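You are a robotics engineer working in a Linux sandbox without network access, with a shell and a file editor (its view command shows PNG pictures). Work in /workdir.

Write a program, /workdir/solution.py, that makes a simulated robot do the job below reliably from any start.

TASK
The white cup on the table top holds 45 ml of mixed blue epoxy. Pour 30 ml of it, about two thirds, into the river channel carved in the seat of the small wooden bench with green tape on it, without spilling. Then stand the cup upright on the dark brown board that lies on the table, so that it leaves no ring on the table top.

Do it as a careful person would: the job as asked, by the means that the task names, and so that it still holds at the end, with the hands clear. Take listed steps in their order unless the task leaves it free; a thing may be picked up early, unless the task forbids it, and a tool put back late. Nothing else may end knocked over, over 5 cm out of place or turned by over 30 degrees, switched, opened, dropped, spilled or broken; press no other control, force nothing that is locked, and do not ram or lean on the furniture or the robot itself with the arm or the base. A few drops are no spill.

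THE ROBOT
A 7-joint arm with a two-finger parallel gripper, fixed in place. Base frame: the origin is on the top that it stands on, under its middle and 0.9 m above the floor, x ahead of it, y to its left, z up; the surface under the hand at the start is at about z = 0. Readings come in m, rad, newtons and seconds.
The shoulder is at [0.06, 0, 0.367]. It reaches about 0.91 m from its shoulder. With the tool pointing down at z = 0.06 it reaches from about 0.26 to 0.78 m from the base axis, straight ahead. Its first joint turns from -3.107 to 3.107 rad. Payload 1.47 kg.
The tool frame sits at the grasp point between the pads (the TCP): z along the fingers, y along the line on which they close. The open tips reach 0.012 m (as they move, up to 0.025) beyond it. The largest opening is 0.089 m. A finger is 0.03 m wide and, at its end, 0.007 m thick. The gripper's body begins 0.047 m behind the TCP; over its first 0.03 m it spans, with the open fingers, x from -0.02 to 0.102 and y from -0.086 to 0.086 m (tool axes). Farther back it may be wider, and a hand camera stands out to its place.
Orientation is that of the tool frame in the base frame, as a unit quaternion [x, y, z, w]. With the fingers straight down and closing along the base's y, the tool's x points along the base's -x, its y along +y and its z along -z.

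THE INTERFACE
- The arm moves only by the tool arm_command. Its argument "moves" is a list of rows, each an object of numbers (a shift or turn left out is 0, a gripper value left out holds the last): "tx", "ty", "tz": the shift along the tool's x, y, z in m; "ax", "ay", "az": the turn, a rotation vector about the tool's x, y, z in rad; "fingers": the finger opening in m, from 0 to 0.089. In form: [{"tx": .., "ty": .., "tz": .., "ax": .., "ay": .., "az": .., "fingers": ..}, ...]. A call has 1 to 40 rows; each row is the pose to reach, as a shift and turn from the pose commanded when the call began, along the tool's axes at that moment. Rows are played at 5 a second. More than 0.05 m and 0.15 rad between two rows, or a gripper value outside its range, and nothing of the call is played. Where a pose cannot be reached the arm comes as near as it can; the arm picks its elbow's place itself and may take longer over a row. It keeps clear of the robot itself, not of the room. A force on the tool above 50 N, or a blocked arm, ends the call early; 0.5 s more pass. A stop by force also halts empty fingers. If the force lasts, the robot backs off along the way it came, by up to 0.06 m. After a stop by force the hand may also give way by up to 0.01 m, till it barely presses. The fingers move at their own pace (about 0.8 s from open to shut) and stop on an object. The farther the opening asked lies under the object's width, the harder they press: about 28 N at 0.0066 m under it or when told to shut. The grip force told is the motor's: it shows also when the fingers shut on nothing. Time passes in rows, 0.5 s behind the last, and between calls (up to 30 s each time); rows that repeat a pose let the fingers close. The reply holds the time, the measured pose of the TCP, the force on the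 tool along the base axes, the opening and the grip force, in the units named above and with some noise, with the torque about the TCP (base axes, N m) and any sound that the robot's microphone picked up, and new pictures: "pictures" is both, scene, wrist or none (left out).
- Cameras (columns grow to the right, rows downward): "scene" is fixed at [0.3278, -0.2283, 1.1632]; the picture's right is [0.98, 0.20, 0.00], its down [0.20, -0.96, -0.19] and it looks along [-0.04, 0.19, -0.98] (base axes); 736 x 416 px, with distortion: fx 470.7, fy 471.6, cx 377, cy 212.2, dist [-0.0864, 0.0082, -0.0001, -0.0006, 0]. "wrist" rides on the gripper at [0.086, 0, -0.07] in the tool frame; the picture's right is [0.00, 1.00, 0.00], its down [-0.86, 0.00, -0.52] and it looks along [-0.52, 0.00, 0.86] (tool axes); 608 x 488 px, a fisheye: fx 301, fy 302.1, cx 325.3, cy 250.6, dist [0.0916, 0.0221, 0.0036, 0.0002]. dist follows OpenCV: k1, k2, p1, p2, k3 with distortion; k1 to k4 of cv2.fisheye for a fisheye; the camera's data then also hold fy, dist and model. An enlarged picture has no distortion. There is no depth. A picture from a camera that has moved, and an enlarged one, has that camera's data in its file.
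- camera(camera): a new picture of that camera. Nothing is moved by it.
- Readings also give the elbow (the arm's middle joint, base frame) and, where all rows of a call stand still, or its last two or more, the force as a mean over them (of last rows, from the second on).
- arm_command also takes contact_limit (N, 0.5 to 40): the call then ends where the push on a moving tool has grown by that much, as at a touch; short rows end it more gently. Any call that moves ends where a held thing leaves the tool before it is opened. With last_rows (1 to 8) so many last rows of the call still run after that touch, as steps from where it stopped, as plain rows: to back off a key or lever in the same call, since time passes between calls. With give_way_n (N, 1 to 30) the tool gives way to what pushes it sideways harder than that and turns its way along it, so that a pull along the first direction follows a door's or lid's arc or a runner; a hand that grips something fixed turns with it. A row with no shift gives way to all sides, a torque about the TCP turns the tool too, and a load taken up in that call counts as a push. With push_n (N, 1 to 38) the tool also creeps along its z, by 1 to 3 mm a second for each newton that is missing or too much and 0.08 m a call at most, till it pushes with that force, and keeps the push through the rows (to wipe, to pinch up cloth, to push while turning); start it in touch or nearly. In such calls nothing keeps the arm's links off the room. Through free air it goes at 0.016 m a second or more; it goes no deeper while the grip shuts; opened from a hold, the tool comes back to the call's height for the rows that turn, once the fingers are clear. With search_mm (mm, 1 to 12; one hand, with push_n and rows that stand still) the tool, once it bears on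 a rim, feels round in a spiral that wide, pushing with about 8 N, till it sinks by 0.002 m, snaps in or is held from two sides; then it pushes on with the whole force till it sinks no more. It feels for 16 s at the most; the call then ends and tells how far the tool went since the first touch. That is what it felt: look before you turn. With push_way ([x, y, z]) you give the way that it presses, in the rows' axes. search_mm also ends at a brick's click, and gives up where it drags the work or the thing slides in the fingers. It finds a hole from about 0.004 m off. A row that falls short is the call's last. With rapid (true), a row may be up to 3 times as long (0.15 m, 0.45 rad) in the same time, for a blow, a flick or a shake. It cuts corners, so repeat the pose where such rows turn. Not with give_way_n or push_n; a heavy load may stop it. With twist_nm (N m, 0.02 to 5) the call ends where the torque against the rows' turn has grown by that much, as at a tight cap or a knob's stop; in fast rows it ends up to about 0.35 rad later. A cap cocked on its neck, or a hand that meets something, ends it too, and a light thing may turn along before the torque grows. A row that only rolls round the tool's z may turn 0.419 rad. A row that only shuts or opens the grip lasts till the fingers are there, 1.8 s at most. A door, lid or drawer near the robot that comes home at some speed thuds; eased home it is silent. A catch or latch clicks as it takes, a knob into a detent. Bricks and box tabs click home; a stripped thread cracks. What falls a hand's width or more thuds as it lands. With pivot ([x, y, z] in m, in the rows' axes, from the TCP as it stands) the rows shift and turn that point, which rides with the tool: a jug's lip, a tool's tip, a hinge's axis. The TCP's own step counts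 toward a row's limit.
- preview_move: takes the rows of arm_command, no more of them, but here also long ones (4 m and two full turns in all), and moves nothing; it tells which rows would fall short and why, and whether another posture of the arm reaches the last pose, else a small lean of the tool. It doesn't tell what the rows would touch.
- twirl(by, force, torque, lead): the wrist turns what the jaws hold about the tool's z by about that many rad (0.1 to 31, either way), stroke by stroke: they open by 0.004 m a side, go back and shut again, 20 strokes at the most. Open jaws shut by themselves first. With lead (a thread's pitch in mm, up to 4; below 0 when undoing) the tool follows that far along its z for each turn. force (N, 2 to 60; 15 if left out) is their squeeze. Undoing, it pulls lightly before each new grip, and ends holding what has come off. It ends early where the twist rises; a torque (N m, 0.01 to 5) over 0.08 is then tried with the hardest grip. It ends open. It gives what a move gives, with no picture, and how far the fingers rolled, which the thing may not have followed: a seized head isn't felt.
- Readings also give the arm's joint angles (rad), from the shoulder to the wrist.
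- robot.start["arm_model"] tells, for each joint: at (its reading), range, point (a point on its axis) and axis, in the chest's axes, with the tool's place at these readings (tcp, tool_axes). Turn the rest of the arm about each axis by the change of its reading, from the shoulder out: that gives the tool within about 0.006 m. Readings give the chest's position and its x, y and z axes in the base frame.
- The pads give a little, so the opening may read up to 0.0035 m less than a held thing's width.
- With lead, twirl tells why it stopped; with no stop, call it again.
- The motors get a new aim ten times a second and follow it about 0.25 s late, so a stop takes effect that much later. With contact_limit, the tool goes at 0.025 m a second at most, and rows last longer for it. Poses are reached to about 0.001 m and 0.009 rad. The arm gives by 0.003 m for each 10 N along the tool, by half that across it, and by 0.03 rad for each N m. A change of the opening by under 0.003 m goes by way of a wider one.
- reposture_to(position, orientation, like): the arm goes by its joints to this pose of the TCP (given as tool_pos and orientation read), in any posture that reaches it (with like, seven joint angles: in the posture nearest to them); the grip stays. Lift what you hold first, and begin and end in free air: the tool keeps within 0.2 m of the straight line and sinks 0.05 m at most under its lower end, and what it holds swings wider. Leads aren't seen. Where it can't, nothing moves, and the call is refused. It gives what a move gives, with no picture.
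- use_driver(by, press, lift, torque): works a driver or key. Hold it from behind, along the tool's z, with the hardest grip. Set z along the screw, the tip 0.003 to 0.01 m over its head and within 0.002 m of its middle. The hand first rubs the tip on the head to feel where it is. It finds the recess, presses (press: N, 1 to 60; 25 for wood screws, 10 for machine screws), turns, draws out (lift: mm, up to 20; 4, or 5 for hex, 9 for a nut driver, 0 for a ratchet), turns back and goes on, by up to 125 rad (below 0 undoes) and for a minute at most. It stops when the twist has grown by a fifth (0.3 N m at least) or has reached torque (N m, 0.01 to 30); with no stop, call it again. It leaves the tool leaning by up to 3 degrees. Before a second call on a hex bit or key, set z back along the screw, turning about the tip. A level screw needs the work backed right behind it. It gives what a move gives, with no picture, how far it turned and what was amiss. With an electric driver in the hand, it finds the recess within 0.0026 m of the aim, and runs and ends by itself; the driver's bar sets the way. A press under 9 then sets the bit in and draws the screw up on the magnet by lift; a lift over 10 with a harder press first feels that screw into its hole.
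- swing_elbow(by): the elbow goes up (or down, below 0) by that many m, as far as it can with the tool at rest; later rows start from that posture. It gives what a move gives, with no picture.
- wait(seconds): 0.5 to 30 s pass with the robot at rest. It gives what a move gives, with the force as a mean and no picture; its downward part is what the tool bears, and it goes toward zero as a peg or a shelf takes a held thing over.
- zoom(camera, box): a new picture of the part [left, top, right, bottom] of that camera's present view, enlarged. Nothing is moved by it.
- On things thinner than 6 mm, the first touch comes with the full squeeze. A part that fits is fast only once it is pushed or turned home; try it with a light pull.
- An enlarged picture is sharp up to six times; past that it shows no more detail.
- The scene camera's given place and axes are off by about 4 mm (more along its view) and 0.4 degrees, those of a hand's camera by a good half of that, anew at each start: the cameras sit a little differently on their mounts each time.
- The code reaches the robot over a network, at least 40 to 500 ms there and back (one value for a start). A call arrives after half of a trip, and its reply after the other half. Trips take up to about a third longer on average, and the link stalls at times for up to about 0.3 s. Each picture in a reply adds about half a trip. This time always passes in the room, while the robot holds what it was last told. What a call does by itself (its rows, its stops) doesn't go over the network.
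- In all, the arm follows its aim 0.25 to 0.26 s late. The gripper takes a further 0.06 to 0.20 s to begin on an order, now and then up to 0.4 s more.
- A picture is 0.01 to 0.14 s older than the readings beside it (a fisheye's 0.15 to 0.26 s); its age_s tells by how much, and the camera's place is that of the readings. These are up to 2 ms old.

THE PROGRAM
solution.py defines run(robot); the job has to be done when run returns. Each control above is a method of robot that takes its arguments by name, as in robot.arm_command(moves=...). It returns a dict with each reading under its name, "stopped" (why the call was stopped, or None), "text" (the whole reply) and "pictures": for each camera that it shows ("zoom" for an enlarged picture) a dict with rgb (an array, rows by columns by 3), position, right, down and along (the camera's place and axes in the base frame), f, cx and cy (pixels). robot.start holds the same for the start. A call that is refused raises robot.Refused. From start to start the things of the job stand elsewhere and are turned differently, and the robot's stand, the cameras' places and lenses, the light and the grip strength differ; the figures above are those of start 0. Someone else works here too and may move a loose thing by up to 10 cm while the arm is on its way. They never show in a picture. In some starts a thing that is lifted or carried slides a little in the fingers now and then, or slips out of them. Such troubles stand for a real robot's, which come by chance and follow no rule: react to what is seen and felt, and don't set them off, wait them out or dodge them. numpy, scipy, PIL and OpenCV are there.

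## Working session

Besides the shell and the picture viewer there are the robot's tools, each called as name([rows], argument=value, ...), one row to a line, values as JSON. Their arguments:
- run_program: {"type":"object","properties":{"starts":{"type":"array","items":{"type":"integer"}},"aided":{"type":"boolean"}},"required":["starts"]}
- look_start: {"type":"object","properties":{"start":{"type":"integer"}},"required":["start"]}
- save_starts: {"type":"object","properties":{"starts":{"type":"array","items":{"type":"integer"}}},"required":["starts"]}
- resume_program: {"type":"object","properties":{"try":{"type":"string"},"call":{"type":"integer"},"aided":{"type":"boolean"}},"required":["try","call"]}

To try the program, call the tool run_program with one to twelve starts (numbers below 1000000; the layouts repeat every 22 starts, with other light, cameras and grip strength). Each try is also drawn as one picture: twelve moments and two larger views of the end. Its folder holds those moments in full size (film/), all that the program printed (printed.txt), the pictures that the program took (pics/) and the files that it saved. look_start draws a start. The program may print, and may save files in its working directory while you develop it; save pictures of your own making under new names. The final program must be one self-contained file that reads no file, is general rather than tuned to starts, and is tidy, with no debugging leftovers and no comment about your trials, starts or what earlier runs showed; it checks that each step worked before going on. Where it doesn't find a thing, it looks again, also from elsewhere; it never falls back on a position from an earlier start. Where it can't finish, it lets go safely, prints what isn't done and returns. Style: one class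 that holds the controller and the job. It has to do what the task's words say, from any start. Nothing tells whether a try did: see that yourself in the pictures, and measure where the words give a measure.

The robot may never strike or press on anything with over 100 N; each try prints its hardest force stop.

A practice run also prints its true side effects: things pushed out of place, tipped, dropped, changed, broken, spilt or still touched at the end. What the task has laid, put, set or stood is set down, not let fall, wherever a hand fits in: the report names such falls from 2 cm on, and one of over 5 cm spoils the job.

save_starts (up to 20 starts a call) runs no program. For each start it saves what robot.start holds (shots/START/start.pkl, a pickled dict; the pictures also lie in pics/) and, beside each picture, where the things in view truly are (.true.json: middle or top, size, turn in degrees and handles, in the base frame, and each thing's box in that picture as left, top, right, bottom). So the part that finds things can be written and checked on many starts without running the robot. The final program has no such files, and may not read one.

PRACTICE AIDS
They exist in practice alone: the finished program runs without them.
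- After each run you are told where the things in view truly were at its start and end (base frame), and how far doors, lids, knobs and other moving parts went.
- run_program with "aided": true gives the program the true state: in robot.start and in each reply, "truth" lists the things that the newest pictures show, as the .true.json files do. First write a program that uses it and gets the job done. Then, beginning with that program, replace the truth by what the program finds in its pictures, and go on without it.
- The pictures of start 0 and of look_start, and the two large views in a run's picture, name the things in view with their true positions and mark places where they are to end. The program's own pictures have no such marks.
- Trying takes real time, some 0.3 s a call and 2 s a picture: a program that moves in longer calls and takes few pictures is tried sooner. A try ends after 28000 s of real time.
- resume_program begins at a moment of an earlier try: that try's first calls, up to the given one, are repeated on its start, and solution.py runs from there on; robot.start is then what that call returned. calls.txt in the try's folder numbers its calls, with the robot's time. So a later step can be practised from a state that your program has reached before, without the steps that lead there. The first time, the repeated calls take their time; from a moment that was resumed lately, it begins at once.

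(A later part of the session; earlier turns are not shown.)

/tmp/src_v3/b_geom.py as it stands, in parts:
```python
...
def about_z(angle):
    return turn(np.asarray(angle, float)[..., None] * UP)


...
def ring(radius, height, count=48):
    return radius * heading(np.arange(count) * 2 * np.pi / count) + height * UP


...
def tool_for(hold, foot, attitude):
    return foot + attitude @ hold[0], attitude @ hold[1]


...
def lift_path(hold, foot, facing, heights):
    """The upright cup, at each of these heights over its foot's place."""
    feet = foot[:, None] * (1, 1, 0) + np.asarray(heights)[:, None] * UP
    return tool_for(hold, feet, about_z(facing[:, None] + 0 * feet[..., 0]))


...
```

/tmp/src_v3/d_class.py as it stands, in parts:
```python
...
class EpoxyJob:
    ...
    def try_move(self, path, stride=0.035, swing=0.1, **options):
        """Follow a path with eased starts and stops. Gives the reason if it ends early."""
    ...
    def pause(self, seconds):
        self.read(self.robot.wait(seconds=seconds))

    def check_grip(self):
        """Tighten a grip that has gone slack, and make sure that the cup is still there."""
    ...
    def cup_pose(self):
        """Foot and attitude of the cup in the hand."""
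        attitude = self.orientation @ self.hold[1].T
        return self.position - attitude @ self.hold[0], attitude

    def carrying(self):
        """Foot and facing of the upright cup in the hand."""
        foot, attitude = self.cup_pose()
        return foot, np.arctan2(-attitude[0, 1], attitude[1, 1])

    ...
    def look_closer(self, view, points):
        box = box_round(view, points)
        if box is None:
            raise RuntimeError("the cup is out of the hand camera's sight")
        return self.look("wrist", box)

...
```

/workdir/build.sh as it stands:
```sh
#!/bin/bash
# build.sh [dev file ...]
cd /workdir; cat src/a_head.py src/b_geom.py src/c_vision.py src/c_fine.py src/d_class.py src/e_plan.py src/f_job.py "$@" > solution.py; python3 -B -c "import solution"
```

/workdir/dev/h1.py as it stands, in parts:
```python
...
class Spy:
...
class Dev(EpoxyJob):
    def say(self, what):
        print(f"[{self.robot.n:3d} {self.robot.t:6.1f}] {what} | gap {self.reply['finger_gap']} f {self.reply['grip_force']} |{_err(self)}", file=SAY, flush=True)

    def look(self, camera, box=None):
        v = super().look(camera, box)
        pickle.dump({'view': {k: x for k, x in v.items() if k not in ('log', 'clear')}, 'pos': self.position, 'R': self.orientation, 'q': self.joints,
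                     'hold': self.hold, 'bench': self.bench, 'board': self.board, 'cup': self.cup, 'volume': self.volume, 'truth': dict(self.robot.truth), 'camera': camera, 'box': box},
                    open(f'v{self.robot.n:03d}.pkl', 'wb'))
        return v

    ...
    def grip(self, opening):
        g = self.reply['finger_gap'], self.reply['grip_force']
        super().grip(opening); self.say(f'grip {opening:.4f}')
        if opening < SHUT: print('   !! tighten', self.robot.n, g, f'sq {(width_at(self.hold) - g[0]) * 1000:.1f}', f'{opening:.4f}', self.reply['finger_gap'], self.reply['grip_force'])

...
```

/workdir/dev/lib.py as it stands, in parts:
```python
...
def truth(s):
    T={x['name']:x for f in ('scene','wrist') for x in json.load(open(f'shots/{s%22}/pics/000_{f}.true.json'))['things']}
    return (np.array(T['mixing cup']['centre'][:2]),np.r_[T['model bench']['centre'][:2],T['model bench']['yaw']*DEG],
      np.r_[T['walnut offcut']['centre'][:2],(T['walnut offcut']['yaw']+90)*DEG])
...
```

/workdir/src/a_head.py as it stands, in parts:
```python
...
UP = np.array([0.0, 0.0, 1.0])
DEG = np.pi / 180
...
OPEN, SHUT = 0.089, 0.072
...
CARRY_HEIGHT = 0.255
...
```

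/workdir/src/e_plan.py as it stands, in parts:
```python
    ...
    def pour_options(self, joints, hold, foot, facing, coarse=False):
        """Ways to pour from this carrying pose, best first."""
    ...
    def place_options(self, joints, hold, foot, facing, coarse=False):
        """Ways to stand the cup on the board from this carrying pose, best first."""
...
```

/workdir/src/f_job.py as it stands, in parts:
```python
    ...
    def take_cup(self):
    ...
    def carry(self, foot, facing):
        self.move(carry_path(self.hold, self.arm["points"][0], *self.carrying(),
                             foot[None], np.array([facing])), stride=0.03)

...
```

View /workdir/out/a.png

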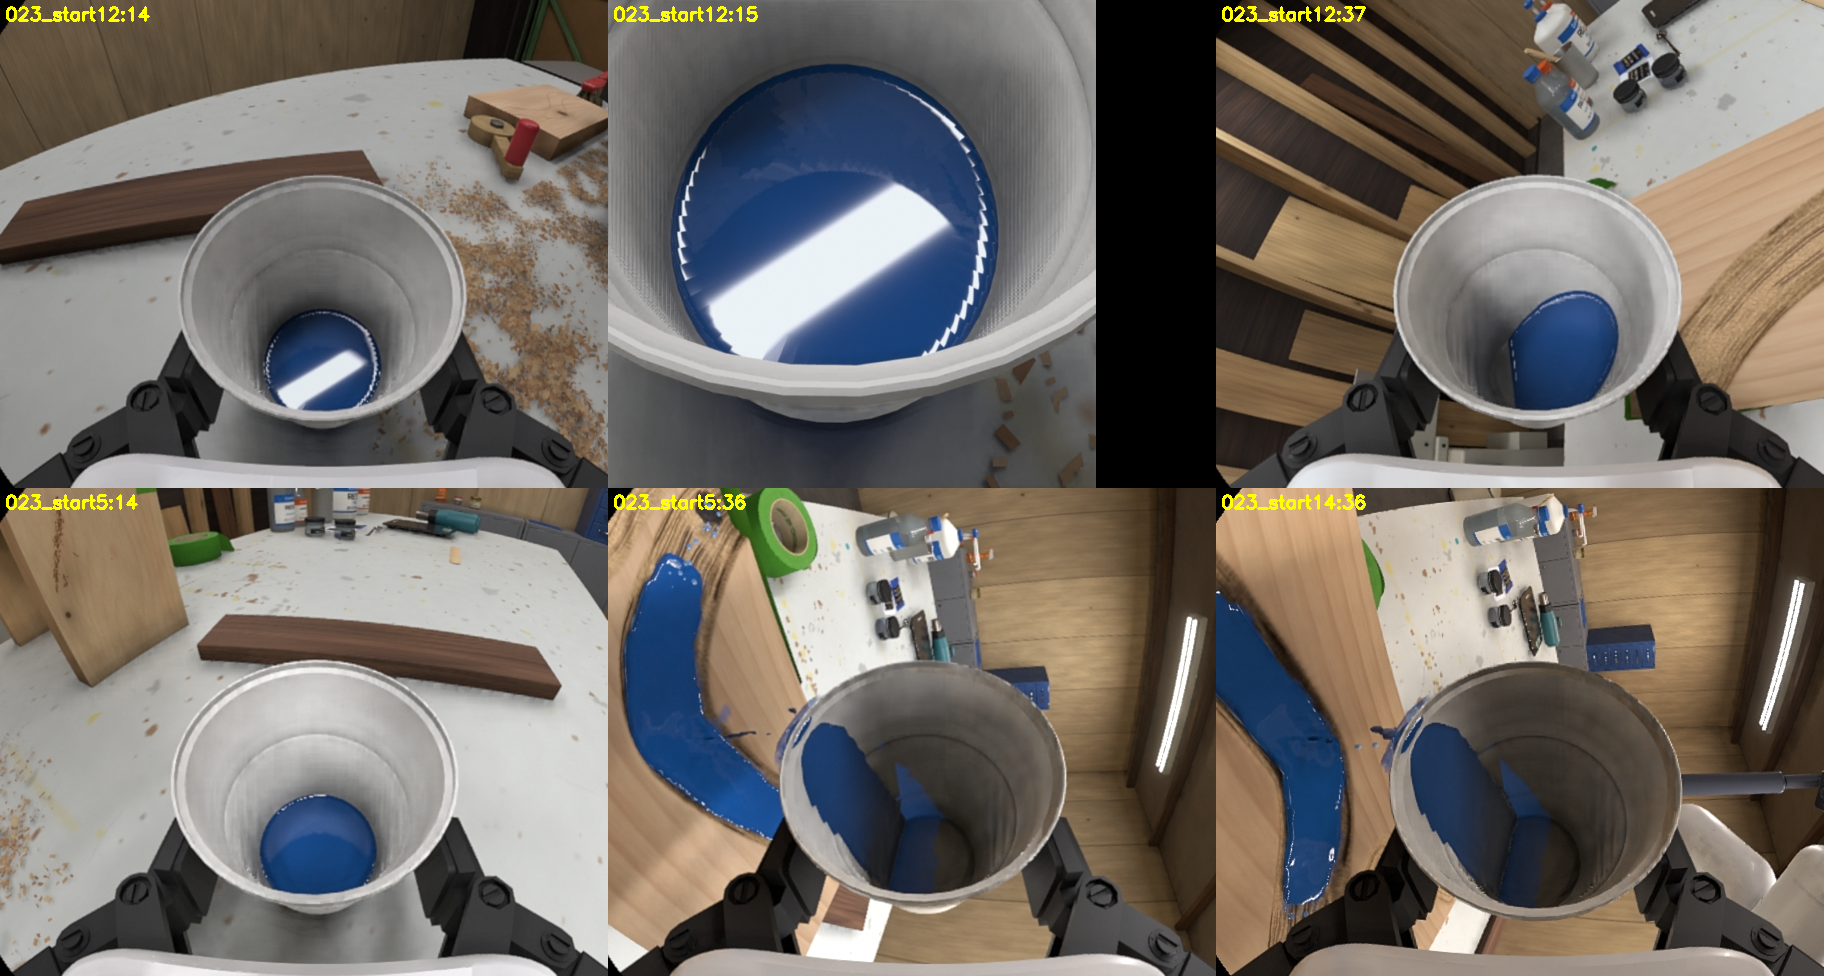

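```bash
cd /workdir; cat > dev/x10.py <<'E'


class Stress(Dev):
    def truth_cup(self):
        v = self.look('wrist'); t = self.robot.truth['mixing cup']
        return v, np.array(t['centre']), t['tilt']

    def close_on_cup(self, hold, facing):
        self.cup = self.truth_cup()[1] * (1, 1, 0) + self.cup[2] * UP
        self.move(tool_for(hold, self.cup, about_z(facing)), stride=0.003)
        self.hold = hold; self.snap('open'); self.hold = None
        self.grip(SHUT); self.hold = hold; self.snap('shut')

    def snap(self, what):
        v, c, tilt = self.truth_cup()
        foot, att = self.cup_pose()
        self.look_closer(v, foot + 0.02 * att[:, 2] + ring(0.04, 0))
        o = np.round(((c - foot) @ att - 0.047 * UP) * 1000)
        s = f"{what} {o} t{tilt} f{self.reply['grip_force']}"
        self.say(s)
        if not hasattr(self, 'last') or np.abs(o - self.last).max() > 2: print(self.robot.n, s); self.last = o

    def move(self, path, **k):
        for _ in range(3):
            stopped = self.try_move(path, **k); self.check_grip()
            if not stopped: return
            print('stopped', self.robot.n, stopped[:50]); path = np.reshape(path[0], (-1, 3)), np.reshape(path[1], (-1, 3, 3))
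            i = np.linalg.norm(path[0] - self.position, axis=1).argmin(); path = path[0][i:], path[1][i:]

    def run(self):
        self.robot.loud = False
        self.take_cup(); self.snap('lifted')
        for k in range(3):
            o = self.pour_options(self.joints, self.hold, *self.carrying())[0]
            self.carry(o['foot'], o['facing']); self.snap('bench')
            self.tilt(o, 0, 45 * DEG, 0.08); self.look('wrist')
            self.tilt(o, 45 * DEG, 0, 0.08); self.pause(2); self.snap('untilted')
            p = self.place_options(self.joints, self.hold, *self.carrying())[0]
            self.carry(p['foot'], p['facing']); self.snap('board')
            f = np.array([p['facing']])
            if k == 0:
                self.move(lift_path(self.hold, p['foot'][None], f, [0.06]), stride=0.03); self.snap('low')
                self.move(lift_path(self.hold, p['foot'][None], f, [CARRY_HEIGHT]), stride=0.03)
        print('kept')


def run(robot):
    try: Stress(Spy(robot)).run()
    except (RuntimeError, IndexError) as e: print('END', e)
E
./build.sh dev/h1.py dev/x10.py
```

```text
(no output)
```

run_program(starts=[0,6,8,10,12,14,20], aided=true)

```text
start 0: the program ran to its end; ended at 116 s after 61 calls; force stops 0; side effects: mixing cup broken; mixing cup was dropped, not set down; picture: runs/024_start0/film.png
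truly, at the start (base frame, m): mixing cup middle [0.636, 0.121, 0.047], turned 14.0 degrees; model bench middle [0.336, -0.207, 0.1], turned 95.0 degrees; walnut offcut middle [0.325, 0.252, 0.01], turned 3.0 degrees; long tape strip middle [0.385, -0.142, 0.178], turned 95.0 degrees
truly, at the end (base frame, m): mixing cup middle [0.355, 0.218, 0.066], turned -3.0 degrees; model bench middle [0.336, -0.207, 0.1], turned 95.0 degrees; walnut offcut middle [0.325, 0.252, 0.01], turned 3.0 degrees; long tape strip middle [0.385, -0.142, 0.178], turned 95.0 degrees
truly, parts that move: cam clamp lever turns from 0 (shut) to 90 (open) degrees: 0 at the start, 0 to 0 on the way, 0 at the end; rasp disc turns from 0 (shut) to 360 (open) degrees: 0 at the start, 0 to 0 on the way, 0 at the end; grinder switch slides from 0 (shut) to 12 (open) mm: 0 at the start, 0 to 0 on the way, 0 at the end
13 open [-0. -0. -1.] t0 f0.1
32 board [ 1. -1. -8.] t6 f6.8
39 bench [ 1. -0. -3.] t8 f5.2
   !! 46 heard: crack
stopped 46 stopped in row 17: the held thing left the tool; t
49 board [  4.  -2. -11.] t10 f2.6
   !! tighten 56 (0.0728, 2.4) sq 6.0 0.0689 0.0708 7.2
   !! 60 heard: thud
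   !! tighten 61 (0.0693, 0.0) sq 9.5 0.0658 0.0661 0.0
END the cup is not in the fingers

start 6: the program ran to its end; ended at 87 s after 48 calls; force stops 0; side effects: mixing cup tipped; spilled 3 ml or g; mixing cup was dropped, not set down; something was spilt; picture: runs/024_start6/film.png
truly, at the start (base frame, m): mixing cup middle [0.48, 0.026, 0.047], turned -2.0 degrees; model bench middle [0.55, 0.484, 0.1], turned 51.0 degrees; walnut offcut middle [0.854, 0.259, 0.01], turned 120.0 degrees; short tape strip middle [0.531, 0.353, 0.183], turned 51.0 degrees; long tape strip middle [0.63, 0.497, 0.178], turned 51.0 degrees
truly, at the end (base frame, m): mixing cup middle [0.816, 0.318, 0.045], turned 102.0 degrees; model bench middle [0.55, 0.484, 0.1], turned 51.0 degrees; walnut offcut middle [0.854, 0.259, 0.01], turned 120.0 degrees; short tape strip middle [0.531, 0.353, 0.183], turned 51.0 degrees; long tape strip middle [0.63, 0.497, 0.178], turned 51.0 degrees
truly, parts that move: rasp disc turns from 0 (shut) to 360 (open) degrees: 0 at the start, 0 to 0 on the way, 0 at the end; cam clamp lever turns from 0 (shut) to 90 (open) degrees: 0 at the start, 0 to 0 on the way, 0 at the end; grinder switch slides from 0 (shut) to 12 (open) mm: 0 at the start, 0 to 0 on the way, 0 at the end; tape tail turns from -8 (shut) to 120 (open) degrees: 0 at the start, 0 to 0 on the way, 0 at the end
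13 open [1. 0. 0.] t0 f0.1
20 lifted [3. 0. 6.] t8 f3.3
   !! tighten 31 (0.0723, 2.3) sq 6.5 0.0689 0.0707 5.8
33 board [ 7. -0.  8.] t10 f5.8
40 bench [16.  0. 16.] t15 f2.5
   !! 47 heard: thud
   !! tighten 48 (0.0679, 0.1) sq 10.9 0.0658 0.066 0.0
END the cup is not in the fingers

start 8: the program ran to its end; ended at 67 s after 34 calls; force stops 0; side effects: mixing cup was dropped, not set down; picture: runs/024_start8/film.png
truly, at the start (base frame, m): mixing cup middle [0.625, -0.221, 0.047], turned -14.0 degrees; model bench middle [0.762, -0.046, 0.1], turned 166.0 degrees; walnut offcut middle [0.639, -0.341, 0.01], turned -93.0 degrees
truly, at the end (base frame, m): mixing cup middle [0.641, -0.36, 0.066], turned -30.0 degrees; model bench middle [0.762, -0.046, 0.1], turned 166.0 degrees; walnut offcut middle [0.639, -0.341, 0.01], turned -93.0 degrees; long tape strip middle [0.719, 0.039, 0.178], turned 166.0 degrees; cam clamp lever middle [0.272, -0.226, 0.016], turned to 0.0 degrees (shut 0.0, open 90.0); short tape strip middle [0.89, -0.012, 0.183], turned 166.0 degrees
truly, parts that move: cam clamp lever turns from 0 (shut) to 90 (open) degrees: 0 at the start, 0 to 0 on the way, 0 at the end; rasp disc turns from 0 (shut) to 360 (open) degrees: 0 at the start, 0 to 0 on the way, 0 at the end; tape tail turns from -8 (shut) to 120 (open) degrees: 0 at the start, 0 to 0 on the way, 0 at the end
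13 open [-1. -0. -0.] t0 f0.1
29 untilted [3. 0. 1.] t2 f5.5
32 board [ 2. -0.  4.] t4 f4.8
   !! 33 heard: thud
   !! tighten 34 (0.0714, 0.0) sq 7.4 0.0689 0.0686 0.0
END the cup is not in the fingers

start 10: the program ran to its end; ended at 128 s after 62 calls; force stops 0; side effects: mixing cup is still touched; picture: runs/024_start10/film.png
truly, at the start (base frame, m): mixing cup middle [0.586, 0.027, 0.047], turned -91.0 degrees; model bench middle [0.251, -0.23, 0.1], turned 9.0 degrees; walnut offcut middle [0.371, 0.096, 0.01], turned 169.0 degrees
truly, at the end (base frame, m): mixing cup middle [0.342, 0.054, 0.321], turned -180.0 degrees; model bench middle [0.251, -0.23, 0.1], turned 9.0 degrees; walnut offcut middle [0.371, 0.096, 0.01], turned 169.0 degrees; long tape strip middle [0.32, -0.275, 0.178], turned 9.0 degrees
truly, parts that move: rasp disc turns from 0 (shut) to 360 (open) degrees: 0 at the start, 0 to 0 on the way, 0 at the end; cam clamp lever turns from 0 (shut) to 90 (open) degrees: 0 at the start, 0 to 0 on the way, 0 at the end; tape tail turns from -8 (shut) to 120 (open) degrees: 0 at the start, 0 to 0 on the way, 0 at the end
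13 open [1. 0. 0.] t0 f0.0
23 bench [ 6. -0.  6.] t10 f2.6
   !! tighten 31 (0.0728, 2.0) sq 6.0 0.0689 0.0713 6.2
33 board [12. -0.  6.] t10 f6.2
40 bench [13. -0.  9.] t12 f3.8
46 untilted [17.  0. 11.] t15 f3.0
   !! tighten 51 (0.0695, 2.4) sq 9.3 0.0658 0.0684 6.5
59 untilted [20.  0. 20.] t23 f2.7
kept

start 12: the program ran to its end; ended at 127 s after 62 calls; force stops 0; side effects: mixing cup is still touched; picture: runs/024_start12/film.png
truly, at the start (base frame, m): mixing cup middle [0.3, -0.468, 0.047], turned -172.0 degrees; model bench middle [0.55, -0.642, 0.1], turned -136.0 degrees; walnut offcut middle [0.19, -0.624, 0.01], turned 23.0 degrees; rasp disc middle [0.124, -0.205, 0.101], turned to 0.0 degrees (shut 0.0, open 360.0)
truly, at the end (base frame, m): mixing cup middle [0.173, -0.632, 0.319], turned -150.0 degrees; model bench middle [0.55, -0.642, 0.1], turned -136.0 degrees; walnut offcut middle [0.19, -0.624, 0.01], turned 23.0 degrees; long tape strip middle [0.469, -0.643, 0.178], turned -136.0 degrees
truly, parts that move: rasp disc turns from 0 (shut) to 360 (open) degrees: 0 at the start, 0 to 0 on the way, 0 at the end; cam clamp lever turns from 0 (shut) to 90 (open) degrees: 0 at the start, 0 to 0 on the way, 0 at the end
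13 open [-0. -0. -0.] t0 f0.1
32 board [1. 0. 5.] t5 f3.9
   !! tighten 37 (0.073, 2.0) sq 5.8 0.0689 0.0701 5.6
40 bench [11. -0. 11.] t11 f3.4
52 bench [15.  1. 12.] t14 f3.1
   !! tighten 54 (0.0691, 2.1) sq 9.7 0.0658 0.0675 5.5
62 board [18. -0. 17.] t17 f4.5
kept

start 14: the program ran to its end; ended at 59 s after 31 calls; force stops 0; side effects: mixing cup tipped; spilled 25 ml or g; mixing cup was dropped, not set down; something was spilt; picture: runs/024_start14/film.png
truly, at the start (base frame, m): mixing cup middle [0.465, 0.027, 0.047], turned 48.0 degrees; model bench middle [0.336, -0.379, 0.1], turned 72.0 degrees; walnut offcut middle [0.292, 0.319, 0.01], turned 73.0 degrees; long tape strip middle [0.423, -0.339, 0.178], turned 72.0 degrees; short tape strip middle [0.363, -0.509, 0.183], turned 72.0 degrees
truly, at the end (base frame, m): mixing cup middle [0.44, -0.039, 0.034], turned 47.0 degrees; model bench middle [0.336, -0.379, 0.1], turned 72.0 degrees; walnut offcut middle [0.292, 0.319, 0.01], turned 73.0 degrees; long tape strip middle [0.423, -0.339, 0.178], turned 72.0 degrees; rasp disc middle [0.767, -0.143, 0.101], turned to 0.0 degrees (shut 0.0, open 360.0); angle grinder middle [0.722, -0.255, 0.043], turned -112.0 degrees; grinder switch middle [0.765, -0.242, 0.037], slid to 0.0 (shut 0.0, open 0.012); cam clamp lever middle [0.778, 0.026, 0.016], turned to 0.0 degrees (shut 0.0, open 90.0); short tape strip middle [0.363, -0.509, 0.183], turned 72.0 degrees
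truly, parts that move: cam clamp lever turns from 0 (shut) to 90 (open) degrees: 0 at the start, 0 to 0 on the way, 0 at the end; rasp disc turns from 0 (shut) to 360 (open) degrees: 0 at the start, 0 to 0 on the way, 0 at the end; grinder switch slides from 0 (shut) to 12 (open) mm: 0 at the start, 0 to 0 on the way, 0 at the end; tape tail turns from -8 (shut) to 120 (open) degrees: 0 at the start, 0 to 0 on the way, 0 at the end
13 open [ 0.  0. -0.] t0 f0.0
   !! 30 heard: thud
   !! tighten 31 (0.0716, 0.3) sq 7.2 0.0689 0.0687 0.1
END the cup is not in the fingers

start 20: the program ran to its end; ended at 108 s after 60 calls; force stops 0; side effects: mixing cup is still touched; picture: runs/024_start20/film.png
truly, at the start (base frame, m): mixing cup middle [0.866, -0.204, 0.047], turned 96.0 degrees; model bench middle [0.952, 0.022, 0.1], turned 15.0 degrees; walnut offcut middle [0.672, -0.269, 0.01], turned -7.0 degrees; rasp disc middle [0.333, -0.057, 0.101], turned to 0.0 degrees (shut 0.0, open 360.0)
truly, at the end (base frame, m): mixing cup middle [0.672, -0.273, 0.306], turned 102.0 degrees; model bench middle [0.952, 0.022, 0.1], turned 15.0 degrees; walnut offcut middle [0.672, -0.269, 0.01], turned -7.0 degrees; short tape strip middle [0.86, -0.078, 0.183], turned 15.0 degrees; rasp disc middle [0.333, -0.057, 0.101], turned to 0.0 degrees (shut 0.0, open 360.0)
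truly, parts that move: rasp disc turns from 0 (shut) to 360 (open) degrees: 0 at the start, 0 to 0 on the way, 0 at the end; cam clamp lever turns from 0 (shut) to 90 (open) degrees: 0 at the start, 0 to 0 on the way, 0 at the end
13 open [ 0.  1. -1.] t0 f0.1
32 board [ 3.  0. -1.] t1 f5.0
48 board [ 1. -0.  3.] t3 f4.3
kept
```

```bash
cd /workdir; cat > dev/x11.py <<'E'


SHUT = 0.076


class Light(Stress):
    def check_grip(self):
        if self.hold is not None and self.reply['grip_force'] < 0.6:
            self.snap('slack')
            if self.robot.truth['mixing cup']['centre'][2] < self.position[2] - 0.05: raise RuntimeError('dropped')


def run(robot):
    j = Light(Spy(robot))
    try: j.run()
    except (RuntimeError, IndexError) as e: print('END', j.robot.n, e)
E
./build.sh dev/h1.py dev/x10.py dev/x11.py
```

```text
(no output)
```

run_program(starts=[0,6,8,10,12,14,20], aided=true)

```text
start 0: the program ran to its end; ended at 114 s after 60 calls; force stops 0; side effects: mixing cup is still touched; picture: runs/025_start0/film.png
truly, at the start (base frame, m): mixing cup middle [0.636, 0.121, 0.047], turned 14.0 degrees; model bench middle [0.336, -0.207, 0.1], turned 95.0 degrees; walnut offcut middle [0.325, 0.252, 0.01], turned 3.0 degrees; long tape strip middle [0.385, -0.142, 0.178], turned 95.0 degrees
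truly, at the end (base frame, m): mixing cup middle [0.327, 0.223, 0.3], turned -8.0 degrees; model bench middle [0.336, -0.207, 0.1], turned 95.0 degrees; walnut offcut middle [0.325, 0.252, 0.01], turned 3.0 degrees; long tape strip middle [0.385, -0.142, 0.178], turned 95.0 degrees
truly, parts that move: cam clamp lever turns from 0 (shut) to 90 (open) degrees: 0 at the start, 0 to 0 on the way, 0 at the end; rasp disc turns from 0 (shut) to 360 (open) degrees: 0 at the start, 0 to 0 on the way, 0 at the end; grinder switch slides from 0 (shut) to 12 (open) mm: 0 at the start, 0 to 0 on the way, 0 at the end
13 open [-0.  0.  0.] t0 f0.1
kept

start 6: the program ran to its end; ended at 90 s after 51 calls; force stops 0; side effects: mixing cup is still touched; picture: runs/025_start6/film.png
truly, at the start (base frame, m): mixing cup middle [0.48, 0.026, 0.047], turned -2.0 degrees; model bench middle [0.55, 0.484, 0.1], turned 51.0 degrees; walnut offcut middle [0.854, 0.259, 0.01], turned 120.0 degrees; short tape strip middle [0.531, 0.353, 0.183], turned 51.0 degrees; long tape strip middle [0.63, 0.497, 0.178], turned 51.0 degrees
truly, at the end (base frame, m): mixing cup middle [0.5, 0.47, 0.253], turned -65.0 degrees; model bench middle [0.55, 0.484, 0.1], turned 51.0 degrees; walnut offcut middle [0.854, 0.259, 0.01], turned 120.0 degrees; long tape strip middle [0.63, 0.497, 0.178], turned 51.0 degrees; wide tape roll middle [0.535, 0.725, 0.024], turned 45.0 degrees
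truly, parts that move: rasp disc turns from 0 (shut) to 360 (open) degrees: 0 at the start, 0 to 0 on the way, 0 at the end; cam clamp lever turns from 0 (shut) to 90 (open) degrees: 0 at the start, 0 to 0 on the way, 0 at the end; grinder switch slides from 0 (shut) to 12 (open) mm: 0 at the start, 0 to 0 on the way, 0 at the end; tape tail turns from -8 (shut) to 120 (open) degrees: 0 at the start, 0 to 0 on the way, 0 at the end
13 open [ 1.  0. -0.] t0 f0.1
35 low [ 7. -1. -3.] t11 f1.3
51 slack [ 28. -21. -52.] t19 f0.2
END 51 dropped

start 8: the program ran to its end; ended at 112 s after 61 calls; force stops 0; side effects: mixing cup is still touched; picture: runs/025_start8/film.png
truly, at the start (base frame, m): mixing cup middle [0.625, -0.221, 0.047], turned -14.0 degrees; model bench middle [0.762, -0.046, 0.1], turned 166.0 degrees; walnut offcut middle [0.639, -0.341, 0.01], turned -93.0 degrees
truly, at the end (base frame, m): mixing cup middle [0.641, -0.337, 0.301], turned -27.0 degrees; model bench middle [0.762, -0.046, 0.1], turned 166.0 degrees; walnut offcut middle [0.639, -0.341, 0.01], turned -93.0 degrees; long tape strip middle [0.719, 0.039, 0.178], turned 166.0 degrees; short tape strip middle [0.89, -0.012, 0.183], turned 166.0 degrees
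truly, parts that move: cam clamp lever turns from 0 (shut) to 90 (open) degrees: 0 at the start, 0 to 0 on the way, 0 at the end; rasp disc turns from 0 (shut) to 360 (open) degrees: 0 at the start, 0 to 0 on the way, 0 at the end; tape tail turns from -8 (shut) to 120 (open) degrees: 0 at the start, 0 to 0 on the way, 0 at the end
13 open [-1. -0. -1.] t0 f0.1
stopped 26 stopped in row 12: the held thing left the tool; t
kept

start 10: the program ran to its end; ended at 122 s after 60 calls; force stops 0; side effects: mixing cup is still touched; picture: runs/025_start10/film.png
truly, at the start (base frame, m): mixing cup middle [0.586, 0.027, 0.047], turned -91.0 degrees; model bench middle [0.251, -0.23, 0.1], turned 9.0 degrees; walnut offcut middle [0.371, 0.096, 0.01], turned 169.0 degrees
truly, at the end (base frame, m): mixing cup middle [0.35, 0.053, 0.298], turned 180.0 degrees; model bench middle [0.251, -0.23, 0.1], turned 9.0 degrees; walnut offcut middle [0.371, 0.096, 0.01], turned 169.0 degrees; long tape strip middle [0.32, -0.275, 0.178], turned 9.0 degrees
truly, parts that move: rasp disc turns from 0 (shut) to 360 (open) degrees: 0 at the start, 0 to 0 on the way, 0 at the end; cam clamp lever turns from 0 (shut) to 90 (open) degrees: 0 at the start, 0 to 0 on the way, 0 at the end; tape tail turns from -8 (shut) to 120 (open) degrees: 0 at the start, 0 to 0 on the way, 0 at the end
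13 open [-0. -0. -0.] t0 f0.1
39 bench [ 6.  1. -2.] t10 f1.1
51 bench [12. -0. -4.] t12 f1.8
kept

start 12: the program ran to its end; ended at 119 s after 60 calls; force stops 0; side effects: mixing cup is still touched; picture: runs/025_start12/film.png
truly, at the start (base frame, m): mixing cup middle [0.3, -0.468, 0.047], turned -172.0 degrees; model bench middle [0.55, -0.642, 0.1], turned -136.0 degrees; walnut offcut middle [0.19, -0.624, 0.01], turned 23.0 degrees; rasp disc middle [0.124, -0.205, 0.101], turned to 0.0 degrees (shut 0.0, open 360.0)
truly, at the end (base frame, m): mixing cup middle [0.178, -0.631, 0.297], turned -150.0 degrees; model bench middle [0.55, -0.642, 0.1], turned -136.0 degrees; walnut offcut middle [0.19, -0.624, 0.01], turned 23.0 degrees; long tape strip middle [0.469, -0.643, 0.178], turned -136.0 degrees
truly, parts that move: rasp disc turns from 0 (shut) to 360 (open) degrees: 0 at the start, 0 to 0 on the way, 0 at the end; cam clamp lever turns from 0 (shut) to 90 (open) degrees: 0 at the start, 0 to 0 on the way, 0 at the end
13 open [ 1. -0. -0.] t0 f0.0
51 bench [ 8. -0. -2.] t10 f0.9
60 board [12. -0. -4.] t11 f1.4
kept

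start 14: the program ran to its end; ended at 113 s after 61 calls; force stops 0; side effects: mixing cup is still touched; picture: runs/025_start14/film.png
truly, at the start (base frame, m): mixing cup middle [0.465, 0.027, 0.047], turned 48.0 degrees; model bench middle [0.336, -0.379, 0.1], turned 72.0 degrees; walnut offcut middle [0.292, 0.319, 0.01], turned 73.0 degrees; long tape strip middle [0.423, -0.339, 0.178], turned 72.0 degrees; short tape strip middle [0.363, -0.509, 0.183], turned 72.0 degrees
truly, at the end (base frame, m): mixing cup middle [0.318, 0.312, 0.299], turned 123.0 degrees; model bench middle [0.336, -0.379, 0.1], turned 72.0 degrees; walnut offcut middle [0.292, 0.319, 0.01], turned 73.0 degrees
truly, parts that move: cam clamp lever turns from 0 (shut) to 90 (open) degrees: 0 at the start, 0 to 0 on the way, 0 at the end; rasp disc turns from 0 (shut) to 360 (open) degrees: 0 at the start, 0 to 0 on the way, 0 at the end; grinder switch slides from 0 (shut) to 12 (open) mm: 0 at the start, 0 to 0 on the way, 0 at the end; tape tail turns from -8 (shut) to 120 (open) degrees: 0 at the start, 0 to 0 on the way, 0 at the end
13 open [ 1.  0. -0.] t0 f0.0
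stopped 24 stopped in row 11: the held thing left the tool; t
30 untilted [ 4.  2. -1.] t4 f1.4
kept

start 20: the program ran to its end; ended at 109 s after 60 calls; force stops 0; side effects: mixing cup is still touched; picture: runs/025_start20/film.png
truly, at the start (base frame, m): mixing cup middle [0.866, -0.204, 0.047], turned 96.0 degrees; model bench middle [0.952, 0.022, 0.1], turned 15.0 degrees; walnut offcut middle [0.672, -0.269, 0.01], turned -7.0 degrees; rasp disc middle [0.333, -0.057, 0.101], turned to 0.0 degrees (shut 0.0, open 360.0)
truly, at the end (base frame, m): mixing cup middle [0.678, -0.275, 0.3], turned 103.0 degrees; model bench middle [0.952, 0.022, 0.1], turned 15.0 degrees; walnut offcut middle [0.672, -0.269, 0.01], turned -7.0 degrees; short tape strip middle [0.86, -0.078, 0.183], turned 15.0 degrees; rasp disc middle [0.333, -0.057, 0.101], turned to 0.0 degrees (shut 0.0, open 360.0)
truly, parts that move: rasp disc turns from 0 (shut) to 360 (open) degrees: 0 at the start, 0 to 0 on the way, 0 at the end; cam clamp lever turns from 0 (shut) to 90 (open) degrees: 0 at the start, 0 to 0 on the way, 0 at the end
13 open [ 0.  1. -1.] t0 f0.1
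23 bench [ 3. -0. -1.] t1 f2.2
kept
```

```bash
cd /workdir; for s in 0 6 8 10 12 14 20; do echo "== $s: $(awk '$1>=15 && $3!="camera" {printf "%s:%s/%s ", $1, substr($5,4), $7}' runs/025_start$s/log.txt)"; done; sed -E 's/ \| (held|cup).*//' runs/025_start6/say.txt | cut -c1-120; sed -n 33,52p runs/025_start6/calls.txt | tr '\n' ';'
```

```text
== 0: 17:769/2.3 18:762/1.5 21:769/1.5 24:769/1.7 26:769/1.5 27:769/1.9 30:769/2.1 33:769/1.4 36:769/2.3 37:769/1.5 40:769/2.1 42:769/2.0 43:769/1.6 46:769/2.3 49:769/1.6 52:769/2.0 54:769/1.3 55:769/2.0 58:768/1.4 
== 6: 17:768/1.1 18:768/1.2 21:768/1.5 24:768/2.3 26:768/1.6 27:768/2.0 30:768/1.5 33:765/1.3 36:765/1.4 37:765/1.2 40:766/1.3 42:763/1.5 43:763/1.4 46:763/1.2 49:761/0.2 
== 8: 17:774/3.0 18:774/3.0 21:774/3.0 24:774/3.2 26:774/2.6 27:769/2.7 28:769/3.1 31:773/2.4 34:767/2.1 37:767/2.4 38:767/2.9 41:774/2.7 43:766/2.2 44:77/2.5 47:767/2.0 50:767/2.4 53:772/2.9 55:766/2.5 56:766/2.2 59:766/2.7 
== 10: 17:766/2.8 18:766/2.3 21:766/2.5 24:766/1.7 26:766/2.1 27:766/1.8 30:766/1.3 33:766/1.5 36:765/1.6 37:765/1.1 40:767/1.8 42:762/1.3 43:762/2.0 46:762/1.5 49:762/1.8 52:762/1.7 54:769/1.6 55:769/1.6 58:766/1.5 
== 12: 17:768/1.2 18:768/1.7 21:768/1.6 24:768/1.9 26:768/2.0 27:768/1.6 30:768/1.7 33:768/1.7 36:768/1.4 37:768/1.9 40:768/1.6 42:768/1.3 43:768/0.8 46:768/1.5 49:764/0.9 52:771/1.7 54:767/1.3 55:767/1.7 58:767/1.4 
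== 14: 17:776/2.9 18:776/2.5 21:765/2.3 24:765/1.7 25:765/1.7 27:765/1.9 28:765/1.4 31:765/1.8 34:765/1.7 37:765/1.3 38:765/1.2 41:765/1.5 43:765/2.1 44:765/1.7 47:765/2.2 50:765/1.4 53:765/1.3 55:763/0.7 56:763/1.9 59:763/1.6 
== 20: 17:782/5.6 18:771/2.1 21:771/2.2 24:771/2.0 26:771/2.4 27:771/2.5 30:771/2.0 33:771/2.3 36:771/2.2 37:77/2.0 40:77/2.4 42:77/2.0 43:77/1.8 46:77/2.4 49:77/2.0 52:77/1.9 54:762/1.2 55:762/1.9 58:767/1.7 
[  2    0.0] look_round ('cup', 'bench', 'board') lost set() off [-0.2] | gap 0.0886 f 0.1
[  3   11.2] above total 3.59 cost 1.48 pitch 16 facing 124 dq [ 0.   -0.   -0.01  0.    0.01  0.   -0.  ] | gap 0.0886 
[  5   11.2] look_round ('cup', 'bench', 'board') lost set() off [-0.2 -0.6] | gap 0.0886 f 0.1
[  8   20.2] centre_cup | gap 0.0886 f 0.0
[ 13   31.0] open [ 1.  0. -0.] t0 f0.1 | gap 0.0886 f 0.1
[ 14   33.5] grip 0.0760 | gap 0.0768 f 1.9
[ 16   33.5] shut [ 1.  0. -0.] t0 f1.9 | gap 0.0768 f 1.9
[ 20   38.9] lifted [ 1.  0. -0.] t1 f1.2 | gap 0.0768 f 1.2
[ 23   43.9] bench [ 0.  0. -0.] t3 f1.5 | gap 0.0768 f 1.5
[ 29   53.9] untilted [-0.  1. -0.] t3 f2.0 | gap 0.0768 f 2.0
[ 32   58.6] board [ 1.  0. -1.] t10 f1.5 | gap 0.0768 f 1.5
[ 35   61.7] low [ 7. -1. -3.] t11 f1.3 | gap 0.0765 f 1.3
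[ 39   69.9] bench [ 6. -0. -2.] t11 f1.2 | gap 0.0765 f 1.2
[ 45   79.9] untilted [ 7. -0. -2.] t11 f1.4 | gap 0.0763 f 1.4
[ 48   84.5] board [ 7. -0. -3.] t10 f1.2 | gap 0.0763 f 1.2
[ 51   89.5] slack [ 28. -21. -52.] t19 f0.2 | gap 0.0761 f 0.2
33 61.7 s arm_command;34 61.9 s camera;35 62.1 s zoom;36 64.8 s arm_command;37 69.9 s arm_command;38 70.1 s camera;39 70.3 s zoom;40 73.6 s arm_command;41 73.8 s camera;42 77.3 s arm_command;43 79.9 s wait;44 80.0 s camera;45 80.3 s zoom;46 84.5 s arm_command;47 84.7 s camera;48 84.9 s zoom;49 89.5 s arm_command;50 89.7 s camera;51 89.9 s zoom;
```

```bash
cd /workdir; for s in 0 6 8 10 12 14 20; do echo "== $s: $(grep -E '\] (shut|lifted|bench|untilted|board|low|slack) ' runs/025_start$s/say.txt | sed -E 's/^\[ *[0-9]+ +[0-9.]+\] (.)[a-z]* \[ *(.*)\] (t[0-9]+).*/\1(\2 \3)/; s/\.//g; s/-0/0/g; s/ +/ /g' | tr '\n' ' ')"; done; for s in 0 6 8 10 12 14 20; do echo "== $s: $(grep -E '\] (shut|lifted|bench|untilted|board|low|slack) ' runs/024_start$s/say.txt | sed -E 's/^\[ *[0-9]+ +[0-9.]+\] (.)[a-z]* \[ *(.*)\] (t[0-9]+).*/\1(\2 \3)/; s/\.//g; s/-0/0/g; s/ +/ /g' | tr '\n' ' ')"; done
```

```text
== 0: [ 2 00] look_round ('cup', 'bench', 'board') lost set() off [02] | gap 00888 f 02 | cup [03 09 0 ] bench -38 07 02 board 05 05 04 [ 3 170] above total 609 cost 401 pitch 16 facing -33 dq [005 0 005 0 001 001 0 ] | gap 00888 f 00 | cup [03 09 0 ] bench -38 07 02 board 05 05 04 [ 5 170] look_round ('cup', 'bench', 'board') lost set() off [02 12] | gap 00888 f 00 | cup [ 23 -33 0 ] bench -38 07 02 board -65 06 08 [ 8 256] centre_cup | gap 00888 f 01 | cup [ 11 -1 0 ] bench -38 07 02 board -65 06 08 [ 14 379] grip 00760 | gap 00769 f 20 | cup [0 0 0] bench -38 07 02 board -65 06 08 s(0 0 0 t0) l(1 0 -1 t2) b(1 0 -1 t2) u(1 0 -1 t2)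 b(1 0 -1 t2) l(0 0 -1 t5) b(0 0 -1 t8) u(0 1 -2 t9) b(0 0 -1 t9) b(0 0 -1 t9) u(0 0 -1 t9) b(2 1 -2 t11) 
== 6: [ 2 00] look_round ('cup', 'bench', 'board') lost set() off [02] | gap 00886 f 01 | cup [13 61 0 ] bench -14 -14 05 board 05 -36 10 [ 3 112] above total 359 cost 148 pitch 16 facing 124 dq [ 0 0 001 0 001 0 0 ] | gap 00886 f 01 | cup [13 61 0 ] bench -14 -14 05 board 05 -36 10 [ 5 112] look_round ('cup', 'bench', 'board') lost set() off [02 06] | gap 00886 f 01 | cup [-51 47 0 ] bench 05 47 03 board 05 -41 10 [ 8 202] centre_cup | gap 00886 f 00 | cup [-16 37 0 ] bench 05 47 03 board 05 -41 10 [ 14 335] grip 00760 | gap 00768 f 19 | cup [0 0 0] bench 05 47 03 board 05 -41 10 s(1 0 0 t0) l(1 0 0 t1) b(0 0 0 t3) u(0 1 0 t3) b(1 0 -1 t10) l(7 -1 -3 t11) b(6 0 -2 t11) u(7 0 -2 t11) b(7 0 -3 t10) s(28 -21 -52 t19) 
== 8: [ 2 00] look_round ('cup', 'bench', 'board') lost set() off [-11] | gap 00887 f 01 | cup [ 56 -22 0 ] bench 24 -21 02 board 12 14 00 [ 3 158] above total 318 cost 149 pitch 16 facing 54 dq [0 001 001 0 001 0 001] | gap 00887 f 02 | cup [ 56 -22 0 ] bench 24 -21 02 board 12 14 00 [ 5 158] look_round ('cup', 'bench', 'board') lost set() off [-11 -25] | gap 00887 f 02 | cup [-27 -34 0 ] bench 04 03 04 board 02 15 00 [ 8 263] centre_cup | gap 00887 f 00 | cup [-1 -3 0] bench 04 03 04 board 02 15 00 [ 14 399] grip 00760 | gap 00774 f 31 | cup [0 0 0] bench 04 03 04 board 02 15 00 s(-1 0 -1 t0) l(0 0 -1 t0) b(-1 0 0 t0) u(1 -1 0 t1) b(1 -1 0 t1) l(1 0 -1 t1) b(1 0 -1 t1) u(1 0 -1 t1) b(1 -1 -1 t1) b(1 0 0 t1) u(1 0 -1 t1) b(1 0 -1 t1) 
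== 10: [ 2 00] look_round ('cup', 'bench', 'board') lost set() off [08] | gap 00888 f 00 | cup [51 27 0 ] bench 01 -15 00 board 27 07 02 [ 3 153] above total 318 cost 149 pitch 16 facing -87 dq [001 0 001 0 001 001 001] | gap 00888 f 01 | cup [51 27 0 ] bench 01 -15 00 board 27 07 02 [ 5 153] look_round ('cup', 'bench', 'board') lost set() off [ 08 -12] | gap 00888 f 01 | cup [ 04 -36 0 ] bench -31 -35 02 board 32 04 04 [ 8 251] centre_cup | gap 00888 f 01 | cup [ 04 -19 0 ] bench -31 -35 02 board 32 04 04 [ 14 400] grip 00760 | gap 00766 f 27 | cup [0 1 0] bench -31 -35 02 board 32 04 04 s(1 0 0 t0) l(1 0 -1 t1) b(-1 0 -1 t1) u(1 2 -1 t3) b(1 1 -1 t4) l(2 0 -1 t9) b(6 1 -2 t10) u(7 0 -2 t10) b(6 0 -3 t10) b(12 0 -4 t12) u(13 0 -4 t12) b(12 0 -4 t11) 
== 12: [ 2 00] look_round ('cup', 'bench', 'board') lost set() off [05] | gap 00888 f 01 | cup [04 09 0 ] bench 25 47 05 board 06 09 05 [ 3 120] above total 345 cost 178 pitch 16 facing -168 dq [0 001 002 0 002 0 001] | gap 00888 f 00 | cup [04 09 0 ] bench 25 47 05 board 06 09 05 [ 5 120] look_round ('cup', 'bench', 'board') lost set() off [05 06] | gap 00888 f 00 | cup [-19 -21 0 ] bench 26 27 05 board 08 13 05 [ 8 212] centre_cup | gap 00888 f 00 | cup [11 02 0 ] bench 26 27 05 board 08 13 05 [ 14 353] grip 00760 | gap 00768 f 18 | cup [1 0 0] bench 26 27 05 board 08 13 05 s(2 0 0 t0) l(1 -1 0 t0) b(1 0 0 t0) u(1 0 0 t0) b(1 0 0 t4) l(0 0 -1 t4) b(0 -1 -1 t7) u(2 -1 -1 t10) b(2 -1 -1 t10) b(8 0 -2 t10) u(7 0 -2 t10) b(12 0 -4 t11) 
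== 14: [ 2 00] look_round ('cup', 'bench', 'board') lost set() off [-34] | gap 00888 f 01 | cup [ 26 186 0 ] bench 07 -12 07 board -18 04 04 [ 3 120] above total 425 cost 147 pitch 16 facing -99 dq [001 001 001 0 001 0 001] | gap 00888 f 02 | cup [ 26 186 0 ] bench 07 -12 07 board -18 04 04 [ 5 120] look_round ('cup', 'bench', 'board') lost set() off [-34 -3 ] | gap 00888 f 02 | cup [-19 17 0 ] bench -12 07 09 board -33 00 02 [ 8 206] centre_cup | gap 00888 f 01 | cup [02 24 0 ] bench -12 07 09 board -33 00 02 [ 14 328] grip 00760 | gap 00776 f 31 | cup [0 1 0] bench -12 07 09 board -33 00 02 s(2 0 -1 t0) l(1 0 0 t0) b(3 1 0 t1) u(4 2 -1 t4) b(4 2 0 t4) l(4 1 -1 t5) b(4 2 -1 t5) u(4 1 -1 t5) b(3 2 -1 t5) b(4 1 -1 t5) u(4 2 -1 t5) b(4 2 -1 t5) 
== 20: [ 2 00] look_round ('cup', 'bench', 'board') lost set() off [-15] | gap 0089 f 01 | cup [ 22 -11 0 ] bench 21 08 08 board -28 02 04 [ 3 141] above total 344 cost 155 pitch 16 facing 1 dq [ 002 001 002 0 0 0 001] | gap 0089 f 01 | cup [ 22 -11 0 ] bench 21 08 08 board -28 02 04 [ 5 141] look_round ('cup', 'bench', 'board') lost set() off [-15 -29] | gap 0089 f 01 | cup [1 03 0 ] bench 04 02 08 board -33 01 05 [ 8 248] centre_cup | gap 0089 f 01 | cup [-1 06 0 ] bench 04 02 08 board -33 01 05 [ 14 383] grip 00760 | gap 00772 f 25 | cup [-1 2 0] bench 04 02 08 board -33 01 05 s(1 -1 -1 t0) l(2 1 -1 t1) b(3 0 -1 t1) u(2 0 0 t1) b(2 0 -2 t1) l(2 0 -1 t1) b(2 0 -2 t4) u(2 1 -2 t4) b(2 0 -2 t3) b(3 1 -2 t7) u(5 -1 -3 t10) b(5 -1 -2 t11) 
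== 0: [ 2 00] look_round ('cup', 'bench', 'board') lost set() off [02] | gap 00888 f 02 | cup [03 09 0 ] bench -38 07 02 board 05 05 04 [ 3 151] above total 609 cost 401 pitch 16 facing -33 dq [006 0 007 0 001 001 0 ] | gap 00888 f 00 | cup [03 09 0 ] bench -38 07 02 board 05 05 04 [ 5 151] look_round ('cup', 'bench', 'board') lost set() off [02 12] | gap 00888 f 00 | cup [ 19 -32 0 ] bench -38 07 02 board -65 06 08 [ 8 227] centre_cup | gap 00888 f 01 | cup [ 11 09 0 ] bench -38 07 02 board -65 06 08 [ 14 351] grip 00720 | gap 00745 f 92 | cup [-1 1 0] bench -38 07 02 board -65 06 08 s(2 -1 -1 t0) l(1 0 -1 t0) b(1 0 -2 t0) u(2 0 0 t1) b(1 -1 -8 t6) l(1 -2 -8 t6) b(1 0 -3 t8) u(1 0 -4 t8) b(4 -2 -11 t10) b(3 -2 -10 t10) u(4 -2 -11 t10) 
== 6: [ 2 00] look_round ('cup', 'bench', 'board') lost set() off [02] | gap 00886 f 01 | cup [13 61 0 ] bench -14 -14 05 board 05 -36 10 [ 3 114] above total 359 cost 148 pitch 16 facing 124 dq [ 0 0 0 0 0 0 0] | gap 00886 f 01 | cup [13 61 0 ] bench -14 -14 05 board 05 -36 10 [ 5 114] look_round ('cup', 'bench', 'board') lost set() off [02 06] | gap 00886 f 01 | cup [-5 43 0 ] bench 05 47 03 board 05 -41 10 [ 8 197] centre_cup | gap 00886 f 00 | cup [-15 38 0 ] bench 05 47 03 board 05 -41 10 [ 14 330] grip 00720 | gap 00744 f 64 | cup [ 0 -1 0] bench 05 47 03 board 05 -41 10 s(2 0 0 t0) l(3 0 6 t8) b(3 0 5 t8) u(3 0 5 t8) b(7 0 8 t10) l(8 0 8 t10) b(16 0 16 t15) u(15 1 15 t15) 
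== 8: [ 2 00] look_round ('cup', 'bench', 'board') lost set() off [-11] | gap 00887 f 01 | cup [ 58 -41 0 ] bench 24 -21 02 board 12 14 00 [ 3 148] above total 318 cost 149 pitch 16 facing 53 dq [0 001 0 0 001 0 0 ] | gap 00887 f 02 | cup [ 58 -41 0 ] bench 24 -21 02 board 12 14 00 [ 5 148] look_round ('cup', 'bench', 'board') lost set() off [-11 -26] | gap 00887 f 02 | cup [04 -54 0 ] bench 04 03 04 board 02 15 00 [ 8 230] centre_cup | gap 00887 f 00 | cup [-14 -28 0 ] bench 04 03 04 board 02 15 00 [ 14 367] grip 00720 | gap 00747 f 87 | cup [ 0 -1 0] bench 04 03 04 board 02 15 00 s(0 0 -1 t0) l(0 0 -1 t0) b(0 0 -1 t0) u(3 0 1 t2) b(2 0 4 t4) 
== 10: [ 2 00] look_round ('cup', 'bench', 'board') lost set() off [08] | gap 00888 f 00 | cup [51 27 0 ] bench 01 -15 00 board 27 07 02 [ 3 157] above total 318 cost 149 pitch 16 facing -87 dq [001 001 002 0 002 001 001] | gap 00888 f 01 | cup [51 27 0 ] bench 01 -15 00 board 27 07 02 [ 5 157] look_round ('cup', 'bench', 'board') lost set() off [ 08 -12] | gap 00888 f 01 | cup [ 03 -37 0 ] bench -31 -35 02 board 32 04 04 [ 8 241] centre_cup | gap 00888 f 00 | cup [ 05 -17 0 ] bench -31 -35 02 board 32 04 04 [ 14 392] grip 00720 | gap 00746 f 66 | cup [0 1 0] bench -31 -35 02 board 32 04 04 s(2 0 0 t0) l(2 0 0 t1) b(6 0 6 t10) u(6 0 5 t9) b(12 0 6 t10) l(12 0 6 t9) b(13 0 9 t12) u(17 0 11 t15) b(17 0 13 t17) b(18 0 13 t17) u(20 0 20 t23) b(20 0 20 t24) 
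== 12: [ 2 00] look_round ('cup', 'bench', 'board') lost set() off [05] | gap 00888 f 01 | cup [04 09 0 ] bench 25 47 05 board 06 12 05 [ 3 128] above total 345 cost 178 pitch 16 facing -168 dq [0 002 002 0 002 0 002] | gap 00888 f 00 | cup [04 09 0 ] bench 25 47 05 board 06 12 05 [ 5 128] look_round ('cup', 'bench', 'board') lost set() off [05 06] | gap 00888 f 00 | cup [-18 -27 0 ] bench 31 27 05 board 08 13 05 [ 8 225] centre_cup | gap 00888 f 00 | cup [11 03 0 ] bench 31 27 05 board 08 13 05 [ 14 367] grip 00720 | gap 00742 f 64 | cup [1 0 0] bench 31 27 05 board 08 13 05 s(2 0 -1 t0) l(2 0 -1 t0) b(1 0 0 t0) u(2 -1 1 t1) b(1 0 5 t5) l(0 -1 4 t4) b(11 0 11 t11) u(11 0 11 t11) b(11 -1 11 t11) b(15 1 12 t14) u(17 0 13 t15) b(18 0 17 t17) 
== 14: [ 2 00] look_round ('cup', 'bench', 'board') lost set() off [-34] | gap 00888 f 01 | cup [ 26 186 0 ] bench 07 -12 07 board -18 04 04 [ 3 122] above total 425 cost 147 pitch 16 facing -99 dq [001 0 002 0 0 0 0 ] | gap 00888 f 02 | cup [ 26 186 0 ] bench 07 -12 07 board -18 04 04 [ 5 122] look_round ('cup', 'bench', 'board') lost set() off [-34 -28] | gap 00888 f 02 | cup [-19 12 0 ] bench -12 07 09 board -33 00 02 [ 8 206] centre_cup | gap 00888 f 01 | cup [03 22 0 ] bench -12 07 09 board -33 00 02 [ 14 335] grip 00720 | gap 00739 f 81 | cup [-1 1 0] bench -12 07 09 board -33 00 02 s(1 0 -1 t0) l(1 0 -1 t1) b(1 0 -1 t0) u(1 0 -1 t1) 
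== 20: [ 2 00] look_round ('cup', 'bench', 'board') lost set() off [-15] | gap 0089 f 01 | cup [ 22 -11 0 ] bench 21 08 08 board -28 02 04 [ 3 128] above total 344 cost 155 pitch 16 facing 1 dq [ 002 001 002 0 001 002 001] | gap 0089 f 01 | cup [ 22 -11 0 ] bench 21 08 08 board -28 02 04 [ 5 128] look_round ('cup', 'bench', 'board') lost set() off [-15 -29] | gap 0089 f 01 | cup [-12 02 0 ] bench 04 02 08 board -33 01 05 [ 8 217] centre_cup | gap 0089 f 01 | cup [-11 02 0 ] bench 04 02 08 board -33 01 05 [ 14 357] grip 00720 | gap 00749 f 68 | cup [-1 1 0] bench 04 02 08 board -33 01 05 s(1 0 -2 t0) l(2 1 -2 t0) b(2 -1 -1 t0) u(1 0 -1 t0) b(3 0 -1 t1) l(3 0 -1 t1) b(3 0 -1 t2) u(2 1 0 t1) b(1 0 3 t3) b(1 1 2 t4) u(2 0 4 t7) b(1 -1 4 t6) 
```

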